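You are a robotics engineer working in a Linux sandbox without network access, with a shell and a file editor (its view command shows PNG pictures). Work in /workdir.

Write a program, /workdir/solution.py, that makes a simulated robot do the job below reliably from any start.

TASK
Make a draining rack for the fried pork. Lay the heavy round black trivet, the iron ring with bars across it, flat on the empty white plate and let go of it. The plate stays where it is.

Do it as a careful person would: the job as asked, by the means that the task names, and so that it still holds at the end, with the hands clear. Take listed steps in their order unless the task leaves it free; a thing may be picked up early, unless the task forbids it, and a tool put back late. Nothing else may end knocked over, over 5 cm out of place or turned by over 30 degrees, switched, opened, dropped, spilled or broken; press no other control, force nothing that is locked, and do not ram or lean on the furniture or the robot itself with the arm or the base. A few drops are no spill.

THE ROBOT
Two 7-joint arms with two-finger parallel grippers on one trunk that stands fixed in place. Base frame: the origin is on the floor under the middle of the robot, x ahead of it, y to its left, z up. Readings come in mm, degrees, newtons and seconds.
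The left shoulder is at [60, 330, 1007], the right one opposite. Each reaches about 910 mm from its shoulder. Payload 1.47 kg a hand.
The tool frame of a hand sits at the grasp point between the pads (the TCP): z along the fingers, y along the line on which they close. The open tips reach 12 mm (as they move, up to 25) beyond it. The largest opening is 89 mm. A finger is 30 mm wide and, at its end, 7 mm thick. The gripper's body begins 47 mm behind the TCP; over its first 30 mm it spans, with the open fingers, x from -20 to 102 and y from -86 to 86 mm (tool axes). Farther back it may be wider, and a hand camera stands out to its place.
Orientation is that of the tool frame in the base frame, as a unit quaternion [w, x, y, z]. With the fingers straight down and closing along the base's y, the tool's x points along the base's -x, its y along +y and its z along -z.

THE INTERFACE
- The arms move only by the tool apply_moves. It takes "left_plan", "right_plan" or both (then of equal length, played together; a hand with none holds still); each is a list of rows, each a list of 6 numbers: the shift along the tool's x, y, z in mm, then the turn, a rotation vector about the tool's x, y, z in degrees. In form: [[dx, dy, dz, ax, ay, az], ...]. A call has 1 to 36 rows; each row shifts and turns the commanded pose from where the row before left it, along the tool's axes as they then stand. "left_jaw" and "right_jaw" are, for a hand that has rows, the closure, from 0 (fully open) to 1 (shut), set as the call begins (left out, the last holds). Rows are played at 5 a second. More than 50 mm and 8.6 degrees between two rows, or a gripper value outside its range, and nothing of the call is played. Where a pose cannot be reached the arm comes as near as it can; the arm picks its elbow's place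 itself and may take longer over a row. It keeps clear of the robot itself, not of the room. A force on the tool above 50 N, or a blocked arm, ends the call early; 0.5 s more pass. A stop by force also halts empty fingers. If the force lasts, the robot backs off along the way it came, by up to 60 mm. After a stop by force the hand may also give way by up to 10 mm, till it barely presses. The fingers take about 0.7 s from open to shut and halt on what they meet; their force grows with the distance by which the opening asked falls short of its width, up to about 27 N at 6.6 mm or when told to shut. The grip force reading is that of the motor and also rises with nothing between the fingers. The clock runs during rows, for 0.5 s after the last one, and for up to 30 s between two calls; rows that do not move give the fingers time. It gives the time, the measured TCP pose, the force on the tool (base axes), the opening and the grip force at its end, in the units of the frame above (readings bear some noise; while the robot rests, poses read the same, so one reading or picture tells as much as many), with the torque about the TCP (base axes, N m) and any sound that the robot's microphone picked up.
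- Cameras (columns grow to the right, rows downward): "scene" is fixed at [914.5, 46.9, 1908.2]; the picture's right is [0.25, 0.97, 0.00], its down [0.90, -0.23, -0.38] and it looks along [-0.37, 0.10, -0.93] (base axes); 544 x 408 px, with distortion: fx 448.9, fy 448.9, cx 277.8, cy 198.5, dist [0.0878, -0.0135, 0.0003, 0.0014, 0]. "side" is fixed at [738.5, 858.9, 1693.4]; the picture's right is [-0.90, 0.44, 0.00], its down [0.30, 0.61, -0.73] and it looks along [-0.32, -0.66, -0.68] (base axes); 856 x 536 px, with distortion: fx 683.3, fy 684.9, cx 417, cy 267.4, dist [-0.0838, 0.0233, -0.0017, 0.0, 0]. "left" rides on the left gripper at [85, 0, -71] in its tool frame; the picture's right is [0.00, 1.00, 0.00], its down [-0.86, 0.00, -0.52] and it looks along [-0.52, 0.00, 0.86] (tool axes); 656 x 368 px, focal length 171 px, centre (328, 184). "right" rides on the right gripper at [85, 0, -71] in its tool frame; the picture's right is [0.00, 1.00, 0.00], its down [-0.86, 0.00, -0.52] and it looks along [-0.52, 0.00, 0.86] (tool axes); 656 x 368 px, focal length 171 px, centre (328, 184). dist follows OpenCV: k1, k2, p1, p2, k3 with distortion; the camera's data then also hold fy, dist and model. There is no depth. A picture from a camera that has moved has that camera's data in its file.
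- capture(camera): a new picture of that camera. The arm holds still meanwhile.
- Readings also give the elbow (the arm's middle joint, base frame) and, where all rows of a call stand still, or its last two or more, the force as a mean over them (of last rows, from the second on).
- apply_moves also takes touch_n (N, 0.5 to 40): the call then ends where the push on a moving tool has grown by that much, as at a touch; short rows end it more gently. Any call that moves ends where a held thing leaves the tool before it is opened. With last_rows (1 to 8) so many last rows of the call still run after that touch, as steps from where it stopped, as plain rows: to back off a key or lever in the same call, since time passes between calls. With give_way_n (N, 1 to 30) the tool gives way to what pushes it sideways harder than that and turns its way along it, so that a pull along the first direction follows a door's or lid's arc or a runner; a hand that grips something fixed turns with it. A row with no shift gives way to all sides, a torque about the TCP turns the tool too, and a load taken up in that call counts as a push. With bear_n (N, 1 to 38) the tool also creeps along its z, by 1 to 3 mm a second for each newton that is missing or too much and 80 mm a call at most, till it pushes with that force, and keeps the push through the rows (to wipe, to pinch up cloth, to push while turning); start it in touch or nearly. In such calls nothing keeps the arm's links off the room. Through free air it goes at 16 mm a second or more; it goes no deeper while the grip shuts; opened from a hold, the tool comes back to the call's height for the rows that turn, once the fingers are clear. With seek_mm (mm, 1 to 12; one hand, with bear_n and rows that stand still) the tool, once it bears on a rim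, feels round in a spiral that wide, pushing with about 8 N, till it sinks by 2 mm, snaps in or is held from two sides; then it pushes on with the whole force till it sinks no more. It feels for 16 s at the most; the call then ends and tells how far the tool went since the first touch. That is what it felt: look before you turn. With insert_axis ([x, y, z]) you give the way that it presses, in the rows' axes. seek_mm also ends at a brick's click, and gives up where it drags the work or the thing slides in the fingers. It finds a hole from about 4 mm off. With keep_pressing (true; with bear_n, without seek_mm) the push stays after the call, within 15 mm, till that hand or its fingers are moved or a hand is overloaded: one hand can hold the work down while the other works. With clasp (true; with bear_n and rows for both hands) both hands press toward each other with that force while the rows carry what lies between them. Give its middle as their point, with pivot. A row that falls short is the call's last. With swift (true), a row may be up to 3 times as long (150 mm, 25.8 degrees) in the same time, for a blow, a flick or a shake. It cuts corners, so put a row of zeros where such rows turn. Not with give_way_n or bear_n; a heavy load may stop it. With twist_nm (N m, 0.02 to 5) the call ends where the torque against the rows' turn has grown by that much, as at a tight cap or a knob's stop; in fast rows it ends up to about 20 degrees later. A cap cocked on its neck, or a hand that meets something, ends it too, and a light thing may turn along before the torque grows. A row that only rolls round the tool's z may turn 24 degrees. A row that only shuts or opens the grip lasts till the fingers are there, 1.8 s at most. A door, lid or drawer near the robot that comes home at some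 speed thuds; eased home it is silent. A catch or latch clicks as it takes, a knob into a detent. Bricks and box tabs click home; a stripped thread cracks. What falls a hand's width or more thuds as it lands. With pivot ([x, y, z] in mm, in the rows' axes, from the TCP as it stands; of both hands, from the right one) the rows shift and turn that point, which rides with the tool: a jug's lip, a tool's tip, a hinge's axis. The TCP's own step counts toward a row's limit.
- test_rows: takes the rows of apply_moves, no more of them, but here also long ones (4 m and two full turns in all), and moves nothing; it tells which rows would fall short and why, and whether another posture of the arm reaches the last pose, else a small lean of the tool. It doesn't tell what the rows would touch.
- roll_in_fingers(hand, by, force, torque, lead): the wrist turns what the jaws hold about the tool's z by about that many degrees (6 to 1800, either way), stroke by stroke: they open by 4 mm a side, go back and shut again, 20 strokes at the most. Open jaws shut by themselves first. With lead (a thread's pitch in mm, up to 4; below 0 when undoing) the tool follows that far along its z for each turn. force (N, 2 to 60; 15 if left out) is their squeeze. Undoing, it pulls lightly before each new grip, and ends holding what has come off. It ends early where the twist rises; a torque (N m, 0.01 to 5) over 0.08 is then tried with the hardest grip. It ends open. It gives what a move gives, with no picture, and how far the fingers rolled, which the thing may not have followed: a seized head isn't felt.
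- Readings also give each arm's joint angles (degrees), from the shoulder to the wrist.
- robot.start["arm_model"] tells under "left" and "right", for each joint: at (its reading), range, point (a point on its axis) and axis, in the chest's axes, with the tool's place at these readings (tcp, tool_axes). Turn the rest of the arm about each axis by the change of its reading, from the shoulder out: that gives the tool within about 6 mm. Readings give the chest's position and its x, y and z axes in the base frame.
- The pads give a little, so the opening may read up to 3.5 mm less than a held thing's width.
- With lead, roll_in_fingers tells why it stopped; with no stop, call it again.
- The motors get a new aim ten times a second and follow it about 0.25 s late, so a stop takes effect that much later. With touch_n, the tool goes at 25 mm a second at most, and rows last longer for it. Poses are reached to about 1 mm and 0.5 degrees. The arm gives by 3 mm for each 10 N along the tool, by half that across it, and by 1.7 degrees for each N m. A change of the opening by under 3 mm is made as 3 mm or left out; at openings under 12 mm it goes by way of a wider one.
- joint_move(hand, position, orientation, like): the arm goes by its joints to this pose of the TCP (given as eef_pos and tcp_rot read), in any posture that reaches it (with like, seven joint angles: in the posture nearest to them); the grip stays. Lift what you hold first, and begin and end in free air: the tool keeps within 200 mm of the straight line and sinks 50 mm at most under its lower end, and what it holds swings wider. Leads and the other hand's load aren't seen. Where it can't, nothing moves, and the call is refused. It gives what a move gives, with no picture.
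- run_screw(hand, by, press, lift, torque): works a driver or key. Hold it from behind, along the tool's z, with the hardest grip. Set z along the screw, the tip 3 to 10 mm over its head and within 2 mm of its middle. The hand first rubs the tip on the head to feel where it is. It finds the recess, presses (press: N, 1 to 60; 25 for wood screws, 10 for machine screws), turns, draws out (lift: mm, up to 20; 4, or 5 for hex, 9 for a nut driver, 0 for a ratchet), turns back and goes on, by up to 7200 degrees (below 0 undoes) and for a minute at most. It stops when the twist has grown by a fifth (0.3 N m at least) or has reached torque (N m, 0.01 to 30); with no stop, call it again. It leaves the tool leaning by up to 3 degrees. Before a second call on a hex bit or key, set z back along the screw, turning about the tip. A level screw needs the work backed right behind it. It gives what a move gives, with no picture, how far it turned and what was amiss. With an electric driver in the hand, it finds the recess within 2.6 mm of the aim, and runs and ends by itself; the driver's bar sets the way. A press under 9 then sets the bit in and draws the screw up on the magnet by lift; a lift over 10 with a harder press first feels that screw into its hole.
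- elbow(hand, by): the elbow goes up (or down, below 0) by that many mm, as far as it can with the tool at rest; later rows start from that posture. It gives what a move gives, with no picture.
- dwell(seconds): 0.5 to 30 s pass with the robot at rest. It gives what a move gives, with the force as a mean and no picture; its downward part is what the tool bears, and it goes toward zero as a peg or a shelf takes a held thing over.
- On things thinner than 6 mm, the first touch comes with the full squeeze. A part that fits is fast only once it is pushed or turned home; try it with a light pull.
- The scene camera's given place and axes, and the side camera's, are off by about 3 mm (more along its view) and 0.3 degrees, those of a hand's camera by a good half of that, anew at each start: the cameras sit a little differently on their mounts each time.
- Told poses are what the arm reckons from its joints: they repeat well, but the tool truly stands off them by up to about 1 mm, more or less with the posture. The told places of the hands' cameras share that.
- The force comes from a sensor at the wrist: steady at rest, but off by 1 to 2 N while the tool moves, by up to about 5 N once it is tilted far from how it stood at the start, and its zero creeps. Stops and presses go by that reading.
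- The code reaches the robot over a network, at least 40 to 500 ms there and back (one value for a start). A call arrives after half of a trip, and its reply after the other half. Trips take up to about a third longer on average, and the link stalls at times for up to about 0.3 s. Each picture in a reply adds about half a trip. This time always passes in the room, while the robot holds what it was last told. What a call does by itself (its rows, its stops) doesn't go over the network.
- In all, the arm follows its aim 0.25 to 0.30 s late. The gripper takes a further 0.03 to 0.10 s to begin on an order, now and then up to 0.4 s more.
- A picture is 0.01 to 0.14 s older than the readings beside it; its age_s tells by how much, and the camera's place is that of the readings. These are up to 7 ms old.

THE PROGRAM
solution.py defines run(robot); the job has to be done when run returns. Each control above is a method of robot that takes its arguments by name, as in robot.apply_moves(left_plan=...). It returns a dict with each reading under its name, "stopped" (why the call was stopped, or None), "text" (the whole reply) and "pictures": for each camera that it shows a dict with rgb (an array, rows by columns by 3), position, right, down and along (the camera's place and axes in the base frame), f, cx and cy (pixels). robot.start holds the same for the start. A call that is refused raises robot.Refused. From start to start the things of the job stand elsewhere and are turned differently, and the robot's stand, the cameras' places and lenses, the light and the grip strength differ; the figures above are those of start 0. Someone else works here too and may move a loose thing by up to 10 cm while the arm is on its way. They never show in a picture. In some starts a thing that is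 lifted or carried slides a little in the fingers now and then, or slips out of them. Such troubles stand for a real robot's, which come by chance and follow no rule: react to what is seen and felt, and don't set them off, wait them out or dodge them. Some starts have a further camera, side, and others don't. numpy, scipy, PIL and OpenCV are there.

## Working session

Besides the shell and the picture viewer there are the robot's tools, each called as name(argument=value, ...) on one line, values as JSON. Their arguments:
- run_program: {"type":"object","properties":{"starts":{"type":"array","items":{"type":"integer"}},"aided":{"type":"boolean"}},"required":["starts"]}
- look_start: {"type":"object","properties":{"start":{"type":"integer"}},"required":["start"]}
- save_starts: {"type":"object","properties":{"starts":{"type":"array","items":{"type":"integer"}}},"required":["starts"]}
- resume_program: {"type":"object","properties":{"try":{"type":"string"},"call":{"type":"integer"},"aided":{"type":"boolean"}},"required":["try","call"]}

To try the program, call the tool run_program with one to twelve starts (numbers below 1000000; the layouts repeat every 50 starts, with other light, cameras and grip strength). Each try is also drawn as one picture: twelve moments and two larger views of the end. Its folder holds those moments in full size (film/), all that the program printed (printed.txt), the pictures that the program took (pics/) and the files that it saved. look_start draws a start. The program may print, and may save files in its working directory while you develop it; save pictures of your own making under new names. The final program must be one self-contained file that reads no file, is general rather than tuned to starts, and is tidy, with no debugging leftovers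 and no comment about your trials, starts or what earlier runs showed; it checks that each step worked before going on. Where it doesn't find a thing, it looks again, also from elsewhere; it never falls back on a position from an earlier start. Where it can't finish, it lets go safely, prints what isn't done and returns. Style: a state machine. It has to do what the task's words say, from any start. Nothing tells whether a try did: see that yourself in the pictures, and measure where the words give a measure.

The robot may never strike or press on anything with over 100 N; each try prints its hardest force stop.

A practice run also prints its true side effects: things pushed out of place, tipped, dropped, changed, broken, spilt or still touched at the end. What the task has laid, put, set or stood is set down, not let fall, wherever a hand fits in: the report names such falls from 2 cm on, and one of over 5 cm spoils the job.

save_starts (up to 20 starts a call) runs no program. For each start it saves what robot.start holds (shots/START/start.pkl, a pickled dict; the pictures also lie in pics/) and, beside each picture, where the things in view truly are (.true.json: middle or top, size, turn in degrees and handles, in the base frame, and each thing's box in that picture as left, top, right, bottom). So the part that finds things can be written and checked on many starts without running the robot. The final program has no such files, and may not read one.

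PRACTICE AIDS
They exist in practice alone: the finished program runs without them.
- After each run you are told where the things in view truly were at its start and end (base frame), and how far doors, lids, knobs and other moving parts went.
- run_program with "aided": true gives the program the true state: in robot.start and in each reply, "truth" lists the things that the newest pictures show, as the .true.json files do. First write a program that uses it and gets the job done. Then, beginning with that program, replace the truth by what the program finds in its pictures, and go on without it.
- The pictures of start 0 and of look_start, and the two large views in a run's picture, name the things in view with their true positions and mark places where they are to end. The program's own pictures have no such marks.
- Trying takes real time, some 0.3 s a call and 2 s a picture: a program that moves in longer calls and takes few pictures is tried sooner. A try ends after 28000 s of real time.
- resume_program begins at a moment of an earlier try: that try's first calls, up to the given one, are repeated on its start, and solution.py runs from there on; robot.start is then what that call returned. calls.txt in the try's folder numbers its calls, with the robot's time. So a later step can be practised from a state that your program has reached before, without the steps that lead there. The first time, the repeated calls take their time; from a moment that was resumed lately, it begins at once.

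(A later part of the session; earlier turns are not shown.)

run_program(starts=[40,41,42,43,44,45,46,47,48,49])

```text
start 40: the program ran to its end; ended at 85 s after 51 calls; force stops 0; side effects: none; picture: runs/027_start40/film.png
truly, at the start (base frame, mm): trivet middle [659.0, 170.0, 859.0], turned -28.0 degrees; side plate middle [717.0, -140.0, 860.0], turned 0.0 degrees
truly, at the end (base frame, mm): trivet middle [716.0, -139.0, 875.0], turned -27.0 degrees; side plate middle [717.0, -140.0, 860.0], turned 0.0 degrees; induction plate heat dial middle [904.0, -320.0, 887.0], turned to 210.0 degrees (shut 210.0, open 0.0); dial middle [800.0, 250.0, 898.0], turned to 0.0 degrees (shut 0.0, open 355.0); kitchen timer middle [800.0, 250.0, 867.0], turned -90.0 degrees; pork belly slice middle [912.0, -529.0, 854.0]; induction plate middle [1080.0, -240.0, 882.0], turned -90.0 degrees; frying pan middle [1100.0, -322.0, 954.0], turned -90.0 degrees; small steel tray middle [945.0, -535.0, 861.0], turned -90.0 degrees; pork belly slice middle [939.0, -543.0, 859.0]; pork belly slice middle [945.0, -542.0, 854.0]; pork belly slice middle [978.0, -532.0, 854.0]
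truly, parts that move: dial turns from 0 (shut) to 355 (open) degrees: 0 at the start, 0 to 0 on the way, 0 at the end; induction plate heat dial turns from 210 (shut) to 0 (open) degrees: 210 at the start, 210 to 210 on the way, 210 at the end

start 41: the program ran to its end; ended at 70 s after 53 calls; force stops 0; side effects: none; picture: runs/027_start41/film.png
truly, at the start (base frame, mm): trivet middle [659.0, 321.0, 859.0], turned -39.0 degrees; side plate middle [732.0, -285.0, 860.0], turned -88.0 degrees
truly, at the end (base frame, mm): trivet middle [733.0, -284.0, 875.0], turned -35.0 degrees; side plate middle [732.0, -285.0, 860.0], turned -88.0 degrees; induction plate heat dial middle [904.0, -320.0, 887.0], turned to 210.0 degrees (shut 210.0, open 0.0); pork belly slice middle [912.0, -529.0, 854.0]; small steel tray middle [945.0, -535.0, 861.0], turned -90.0 degrees; pork belly slice middle [939.0, -543.0, 859.0]; pork belly slice middle [945.0, -542.0, 854.0]; pork belly slice middle [978.0, -532.0, 854.0]; wooden spatula middle [1055.0, -525.0, 856.0], turned -88.0 degrees; induction plate middle [1080.0, -240.0, 882.0], turned -90.0 degrees; frying pan middle [1100.0, -322.0, 954.0], turned -90.0 degrees
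truly, parts that move: dial turns from 0 (shut) to 355 (open) degrees: 0 at the start, 0 to 0 on the way, 0 at the end; kitchen scale tare button slides from 0 (shut) to 2 (open) mm: -0 at the start, -0 to -0 on the way, -0 at the end; induction plate heat dial turns from 210 (shut) to 0 (open) degrees: 210 at the start, 210 to 210 on the way, 210 at the end

start 42: the program ran to its end; ended at 72 s after 49 calls; force stops 0; side effects: none; picture: runs/027_start42/film.png
truly, at the start (base frame, mm): trivet middle [608.0, 367.0, 859.0], turned -68.0 degrees; side plate middle [692.0, -8.0, 860.0], turned -51.0 degrees
truly, at the end (base frame, mm): trivet middle [690.0, -8.0, 875.0], turned -69.0 degrees; side plate middle [692.0, -8.0, 860.0], turned -51.0 degrees; dial middle [750.0, 300.0, 898.0], turned to 0.0 degrees (shut 0.0, open 355.0); kitchen timer middle [750.0, 300.0, 867.0], turned -90.0 degrees; induction plate heat dial middle [854.0, -270.0, 887.0], turned to 210.0 degrees (shut 210.0, open 0.0); butt end of the stout knotweed shoot middle [1019.0, 226.0, 878.0], turned 96.0 degrees; knotweed stub middle [960.0, 327.0, 872.0], turned 98.0 degrees; induction plate middle [1030.0, -190.0, 882.0], turned -90.0 degrees; thin knotweed offcut middle [943.0, 369.0, 873.0], turned 81.0 degrees; butt end of the slender knotweed shoot middle [1039.0, 227.0, 878.0], turned 95.0 degrees; knotweed piece middle [956.0, 365.0, 876.0], turned 74.0 degrees; frying pan middle [1050.0, -272.0, 954.0], turned -90.0 degrees; second length of the stout knotweed shoot middle [1019.0, 300.0, 878.0], turned 82.0 degrees; knotweed piece middle [983.0, 355.0, 876.0], turned 62.0 degrees; second length of the slender knotweed shoot middle [1040.0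, 304.0, 877.0], turned 86.0 degrees; knotweed piece middle [974.0, 401.0, 875.0], turned 139.0 degrees
truly, parts that move: dial turns from 0 (shut) to 355 (open) degrees: 0 at the start, 0 to 0 on the way, 0 at the end; induction plate heat dial turns from 210 (shut) to 0 (open) degrees: 210 at the start, 210 to 210 on the way, 210 at the end

start 43: the program ran to its end; ended at 71 s after 53 calls; force stops 0; side effects: none; picture: runs/027_start43/film.png
truly, at the start (base frame, mm): trivet middle [613.0, 251.0, 859.0], turned 1.0 degrees; side plate middle [616.0, -264.0, 860.0], turned -1.0 degrees
truly, at the end (base frame, mm): trivet middle [614.0, -264.0, 875.0], turned 2.0 degrees; side plate middle [617.0, -264.0, 860.0], turned -2.0 degrees; induction plate heat dial middle [854.0, -370.0, 887.0], turned to 210.0 degrees (shut 210.0, open 0.0); pork belly slice middle [862.0, -579.0, 854.0]; small steel tray middle [895.0, -585.0, 861.0], turned -90.0 degrees; pork belly slice middle [889.0, -593.0, 859.0]; pork belly slice middle [895.0, -592.0, 854.0]; dial middle [750.0, 200.0, 898.0], turned to 0.0 degrees (shut 0.0, open 355.0); kitchen timer middle [750.0, 200.0, 867.0], turned -90.0 degrees; pork belly slice middle [928.0, -581.0, 854.0]; induction plate middle [1030.0, -290.0, 882.0], turned -90.0 degrees; frying pan middle [1050.0, -372.0, 954.0], turned -90.0 degrees
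truly, parts that move: dial turns from 0 (shut) to 355 (open) degrees: 0 at the start, 0 to 0 on the way, 0 at the end; induction plate heat dial turns from 210 (shut) to 0 (open) degrees: 210 at the start, 210 to 210 on the way, 210 at the end

start 44: the program ran to its end; ended at 71 s after 51 calls; force stops 0; side effects: none; picture: runs/027_start44/film.png
truly, at the start (base frame, mm): trivet middle [694.0, 36.0, 859.0], turned 172.0 degrees; side plate middle [735.0, -261.0, 860.0], turned 61.0 degrees
truly, at the end (base frame, mm): trivet middle [734.0, -257.0, 875.0], turned -157.0 degrees; side plate middle [734.0, -261.0, 860.0], turned 63.0 degrees; induction plate heat dial middle [953.0, -370.0, 887.0], turned to 210.0 degrees (shut 210.0, open 0.0); pork belly slice middle [962.0, -579.0, 854.0]; small steel tray middle [995.0, -585.0, 861.0], turned -90.0 degrees; pork belly slice middle [989.0, -593.0, 859.0]; pork belly slice middle [995.0, -592.0, 854.0]; dial middle [850.0, 200.0, 898.0], turned to 0.0 degrees (shut 0.0, open 355.0); kitchen timer middle [850.0, 200.0, 867.0], turned -90.0 degrees; pork belly slice middle [1028.0, -582.0, 854.0]; induction plate middle [1130.0, -290.0, 882.0], turned -90.0 degrees; frying pan middle [1150.0, -372.0, 954.0], turned -90.0 degrees
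truly, parts that move: dial turns from 0 (shut) to 355 (open) degrees: 0 at the start, 0 to 0 on the way, 0 at the end; induction plate heat dial turns from 210 (shut) to 0 (open) degrees: 210 at the start, 210 to 210 on the way, 210 at the end

start 45: the program ran to its end; ended at 69 s after 50 calls; force stops 0; side effects: none; picture: runs/027_start45/film.png
truly, at the start (base frame, mm): trivet middle [642.0, 117.0, 859.0], turned -172.0 degrees; side plate middle [731.0, -174.0, 860.0], turned -116.0 degrees
truly, at the end (base frame, mm): trivet middle [730.0, -172.0, 875.0], turned -168.0 degrees; side plate middle [731.0, -174.0, 860.0], turned -115.0 degrees; induction plate heat dial middle [904.0, -320.0, 887.0], turned to 210.0 degrees (shut 210.0, open 0.0); dial middle [800.0, 250.0, 898.0], turned to 0.0 degrees (shut 0.0, open 355.0); kitchen timer middle [800.0, 250.0, 867.0], turned -90.0 degrees; pork belly slice middle [912.0, -529.0, 854.0]; small steel tray middle [945.0, -535.0, 861.0], turned -90.0 degrees; pork belly slice middle [939.0, -543.0, 859.0]; pork belly slice middle [945.0, -542.0, 854.0]; induction plate middle [1080.0, -240.0, 882.0], turned -90.0 degrees; frying pan middle [1100.0, -322.0, 954.0], turned -90.0 degrees; pork belly slice middle [978.0, -532.0, 854.0]; butt end of the stout knotweed shoot middle [1069.0, 175.0, 878.0], turned 96.0 degrees
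truly, parts that move: dial turns from 0 (shut) to 355 (open) degrees: 0 at the start, 0 to 0 on the way, 0 at the end; induction plate heat dial turns from 210 (shut) to 0 (open) degrees: 210 at the start, 210 to 210 on the way, 210 at the end

start 46: the program ran to its end; ended at 83 s after 53 calls; force stops 0; side effects: none; picture: runs/027_start46/film.png
truly, at the start (base frame, mm): trivet middle [657.0, 313.0, 859.0], turned 2.0 degrees; side plate middle [717.0, -199.0, 860.0], turned 27.0 degrees
truly, at the end (base frame, mm): trivet middle [718.0, -196.0, 875.0], turned 19.0 degrees; side plate middle [716.0, -198.0, 860.0], turned 28.0 degrees; induction plate heat dial middle [904.0, -320.0, 887.0], turned to 210.0 degrees (shut 210.0, open 0.0); pork belly slice middle [912.0, -529.0, 854.0]; small steel tray middle [945.0, -535.0, 861.0], turned -90.0 degrees; pork belly slice middle [939.0, -543.0, 859.0]; dial middle [800.0, 250.0, 898.0], turned to 0.0 degrees (shut 0.0, open 355.0); pork belly slice middle [945.0, -542.0, 854.0]; kitchen timer middle [800.0, 250.0, 867.0], turned -90.0 degrees; pork belly slice middle [978.0, -532.0, 854.0]; induction plate middle [1080.0, -240.0, 882.0], turned -90.0 degrees; frying pan middle [1100.0, -322.0, 954.0], turned -90.0 degrees; wooden spatula middle [1055.0, -525.0, 856.0], turned -88.0 degrees
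truly, parts that move: dial turns from 0 (shut) to 355 (open) degrees: 0 at the start, 0 to 0 on the way, 0 at the end; induction plate heat dial turns from 210 (shut) to 0 (open) degrees: 210 at the start, 210 to 210 on the way, 210 at the end

start 47: the program ran to its end; ended at 66 s after 50 calls; force stops 0; side effects: none; picture: runs/027_start47/film.png
truly, at the start (base frame, mm): trivet middle [727.0, 108.0, 859.0], turned 174.0 degrees; side plate middle [816.0, -186.0, 860.0], turned -67.0 degrees
truly, at the end (base frame, mm): trivet middle [815.0, -183.0, 875.0], turned -170.0 degrees; side plate middle [816.0, -186.0, 860.0], turned -67.0 degrees; induction plate heat dial middle [954.0, -320.0, 887.0], turned to 210.0 degrees (shut 210.0, open 0.0); pork belly slice middle [962.0, -529.0, 854.0]; dial middle [850.0, 250.0, 898.0], turned to 0.0 degrees (shut 0.0, open 355.0); kitchen timer middle [850.0, 250.0, 867.0], turned -90.0 degrees; induction plate middle [1130.0, -240.0, 882.0], turned -90.0 degrees; small steel tray middle [995.0, -535.0, 861.0], turned -90.0 degrees; pork belly slice middle [989.0, -543.0, 859.0]; frying pan middle [1150.0, -322.0, 954.0], turned -90.0 degrees; pork belly slice middle [995.0, -542.0, 854.0]; pork belly slice middle [1028.0, -532.0, 854.0]; butt end of the stout knotweed shoot middle [1119.0, 175.0, 878.0], turned 96.0 degrees; wooden spatula middle [1105.0, -525.0, 856.0], turned -88.0 degrees; butt end of the slender knotweed shoot middle [1139.0, 177.0, 878.0], turned 95.0 degrees
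truly, parts that move: dial turns from 0 (shut) to 355 (open) degrees: 0 at the start, 0 to 0 on the way, 0 at the end; induction plate heat dial turns from 210 (shut) to 0 (open) degrees: 210 at the start, 210 to 210 on the way, 210 at the end

start 48: the program ran to its end; ended at 69 s after 51 calls; force stops 0; side effects: none; picture: runs/027_start48/film.png
truly, at the start (base frame, mm): trivet middle [654.0, 229.0, 859.0], turned -165.0 degrees; side plate middle [724.0, -141.0, 860.0], turned -37.0 degrees
truly, at the end (base frame, mm): trivet middle [724.0, -139.0, 875.0], turned -162.0 degrees; side plate middle [724.0, -141.0, 860.0], turned -37.0 degrees; induction plate heat dial middle [904.0, -320.0, 887.0], turned to 210.0 degrees (shut 210.0, open 0.0); dial middle [800.0, 250.0, 898.0], turned to 0.0 degrees (shut 0.0, open 355.0); kitchen timer middle [800.0, 250.0, 867.0], turned -90.0 degrees; pork belly slice middle [912.0, -529.0, 854.0]; induction plate middle [1080.0, -240.0, 882.0], turned -90.0 degrees; frying pan middle [1100.0, -322.0, 954.0], turned -90.0 degrees; small steel tray middle [945.0, -535.0, 861.0], turned -90.0 degrees; pork belly slice middle [939.0, -543.0, 859.0]; pork belly slice middle [945.0, -542.0, 854.0]; pork belly slice middle [978.0, -532.0, 854.0]; butt end of the stout knotweed shoot middle [1069.0, 175.0, 878.0], turned 96.0 degrees
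truly, parts that move: dial turns from 0 (shut) to 355 (open) degrees: 0 at the start, 0 to 0 on the way, 0 at the end; induction plate heat dial turns from 210 (shut) to 0 (open) degrees: 210 at the start, 210 to 210 on the way, 210 at the end

start 49: the program ran to its end; ended at 98 s after 63 calls; force stops 0; side effects: none; picture: runs/027_start49/film.png
truly, at the start (base frame, mm): trivet middle [606.0, -40.0, 859.0], turned -1.0 degrees; side plate middle [628.0, -359.0, 860.0], turned -99.0 degrees; dial middle [750.0, 200.0, 898.0], turned to 0.0 degrees (shut 0.0, open 355.0); kitchen timer middle [750.0, 200.0, 867.0], turned -90.0 degrees
truly, at the end (base frame, mm): trivet middle [629.0, -355.0, 875.0], turned 17.0 degrees; side plate middle [628.0, -359.0, 860.0], turned -99.0 degrees; induction plate heat dial middle [853.0, -370.0, 887.0], turned to 210.0 degrees (shut 210.0, open 0.0); pork belly slice middle [862.0, -579.0, 854.0]; pork belly slice middle [889.0, -593.0, 859.0]; small steel tray middle [895.0, -585.0, 861.0], turned -90.0 degrees; pork belly slice middle [895.0, -592.0, 854.0]; pork belly slice middle [928.0, -582.0, 854.0]; wooden spatula middle [1005.0, -575.0, 856.0], turned -88.0 degrees; induction plate middle [1030.0, -290.0, 882.0], turned -90.0 degrees; frying pan middle [1050.0, -372.0, 954.0], turned -90.0 degrees
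truly, parts that move: dial turns from 0 (shut) to 355 (open) degrees: 0 at the start, 0 to 0 on the way, 0 at the end; induction plate heat dial turns from 210 (shut) to 0 (open) degrees: 210 at the start, 210 to 210 on the way, 210 at the end
```

```bash
cd /workdir && wc -c runs/027_*/printed.txt runs/025_*/printed.txt | tail -1; ls runs/027_start49 runs/027_start49/film | head -30; cut -c1-70 runs/027_start49/calls.txt | sed -n 10,32p; python3 - <<'E'
import cv2,glob,numpy as np
T=[]
for s in range(40,50):
    im=cv2.imread(f'/workdir/runs/027_start{s}/film.png'); h,w=im.shape[:2]
    t=cv2.resize(im[int(h*0.6):,:],(800,250)); cv2.putText(t,str(s),(2,22),0,0.7,(0,0,255),2); T.append(t)
cv2.imwrite('/workdir/ends.png',np.vstack([np.hstack(T[i:i+2]) for i in range(0,10,2)]))
E
```

```text
0 total
runs/027_start49:
calls.txt
film
film.png
pics
printed.txt
solution.py

runs/027_start49/film:
00_0s.png
01_7s.png
02_13s.png
03_23s.png
04_30s.png
05_44s.png
06_60s.png
07_66s.png
08_71s.png
09_84s.png
10_95s.png
11_98s.png
10 13.7 s capture
11 14.2 s capture
12 20.1 s apply_moves
13 22.7 s apply_moves
14 23.1 s capture
15 23.7 s capture
16 24.3 s capture
17 24.8 s capture
18 27.0 s joint_move
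19 28.4 s joint_move
20 29.9 s apply_moves
21 30.3 s capture
22 30.8 s capture
23 31.3 s capture
24 31.8 s capture
25 38.1 s apply_moves
26 40.3 s apply_moves
27 41.8 s apply_moves
28 44.1 s apply_moves
29 45.6 s apply_moves
30 46.0 s capture
31 46.5 s capture
32 49.4 s apply_moves
```

View /workdir/ends.png

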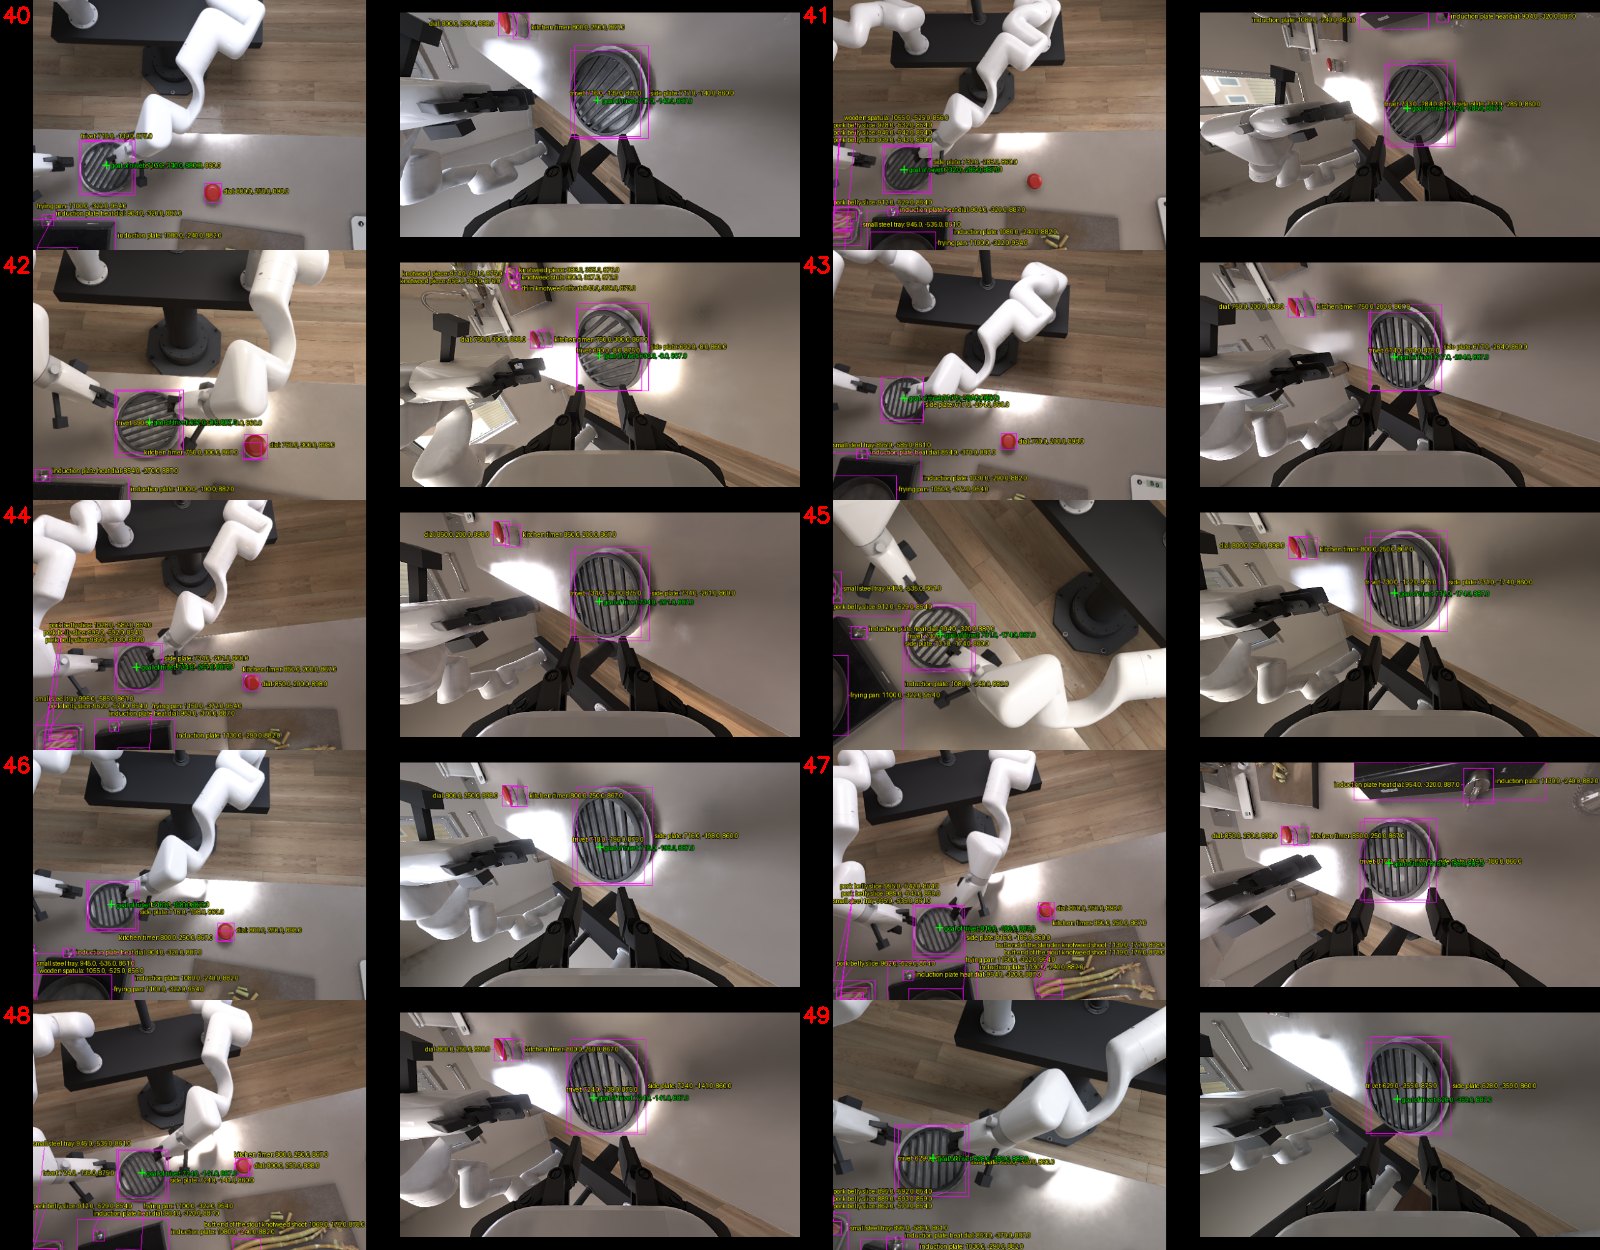

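View /workdir/runs/027_start49/film.png

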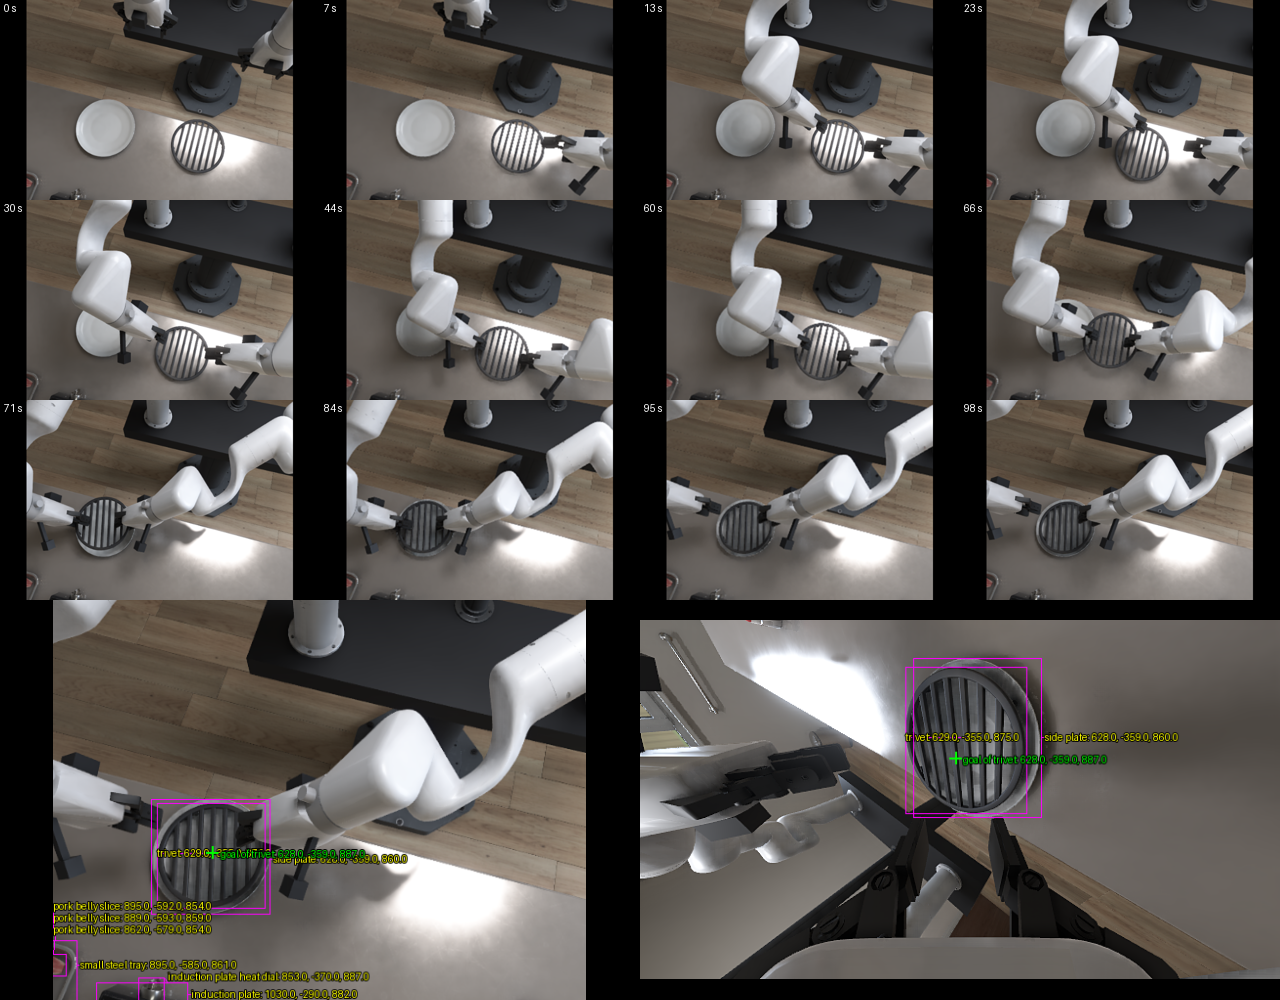

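```bash
cd /workdir && cmp solution.py runs/027_start49/solution.py && cmp solution.py runs/025_start200/solution.py && echo same; for s in 025_start203 025_start232 027_start49; do echo $s $(awk '{printf "%s:%s ", $2, substr($4,1,1)}' runs/$s/calls.txt | cut -d' ' -f8-34); done; python3 - <<'E'
import cv2,numpy as np
cv2.imwrite('/workdir/two.png',np.vstack([cv2.imread(f'/workdir/runs/025_start{s}/film.png')[:400] for s in (203,232)]))
E
```

```text
same
025_start203 13.1:c 13.7:c 14.3:c 15.0:c 21.1:a 23.6:a 24.0:c 24.7:c 25.3:c 26.0:c 28.4:j 30.5:j 32.8:a 33.3:c 33.9:c 34.6:c 35.2:c 41.6:a 43.8:a 45.4:a 47.8:a 49.4:a 49.8:c 50.5:c 53.4:a 55.1:a 56.9:a
025_start232 14.7:c 15.5:c 16.3:c 17.1:c 23.3:a 26.0:a 26.5:c 27.3:c 28.2:c 29.0:c 31.8:j 34.1:j 36.0:a 36.6:c 37.5:c 38.4:c 39.1:c 45.8:a 48.3:a 50.0:a 52.5:a 54.2:a 54.7:c 55.6:c 58.5:a 60.4:a 62.3:a
027_start49 12.6:c 13.1:c 13.7:c 14.2:c 20.1:a 22.7:a 23.1:c 23.7:c 24.3:c 24.8:c 27.0:j 28.4:j 29.9:a 30.3:c 30.8:c 31.3:c 31.8:c 38.1:a 40.3:a 41.8:a 44.1:a 45.6:a 46.0:c 46.5:c 49.4:a 51.1:a 52.8:a
```

View /workdir/two.png

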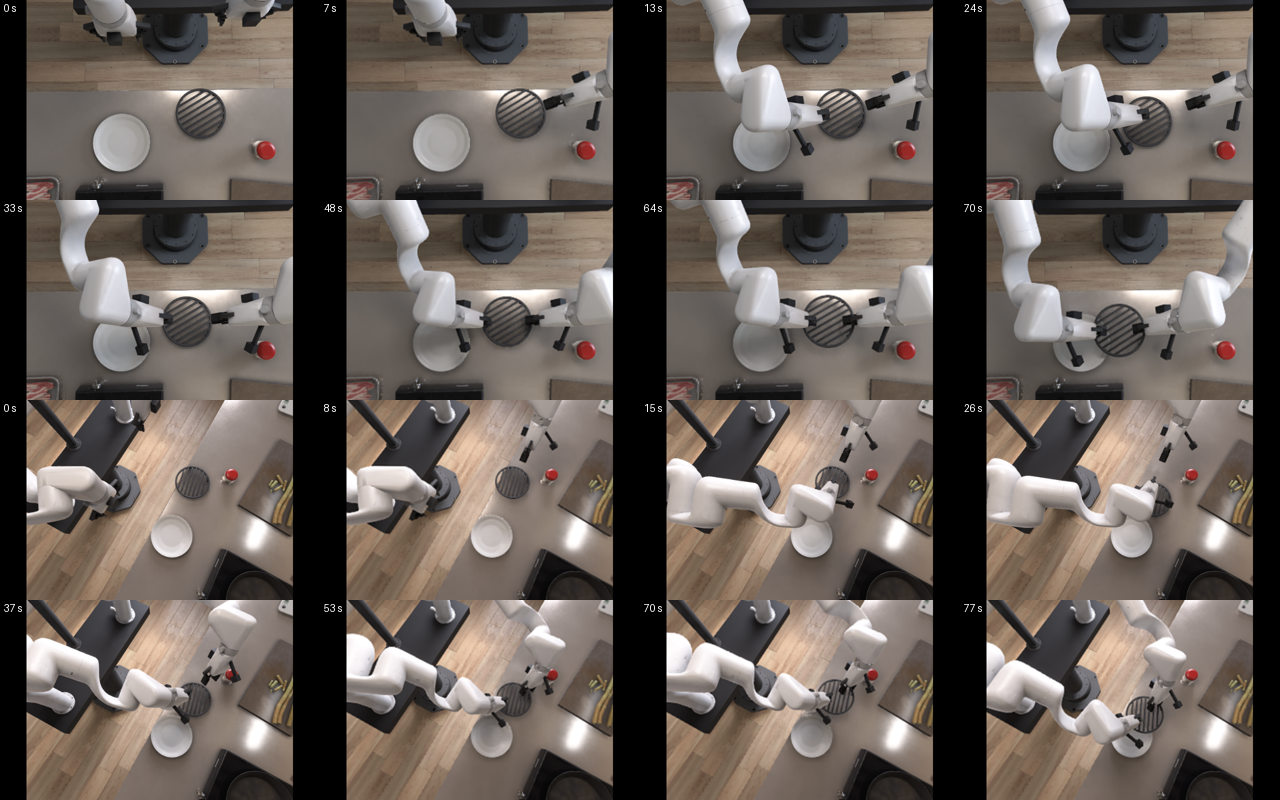

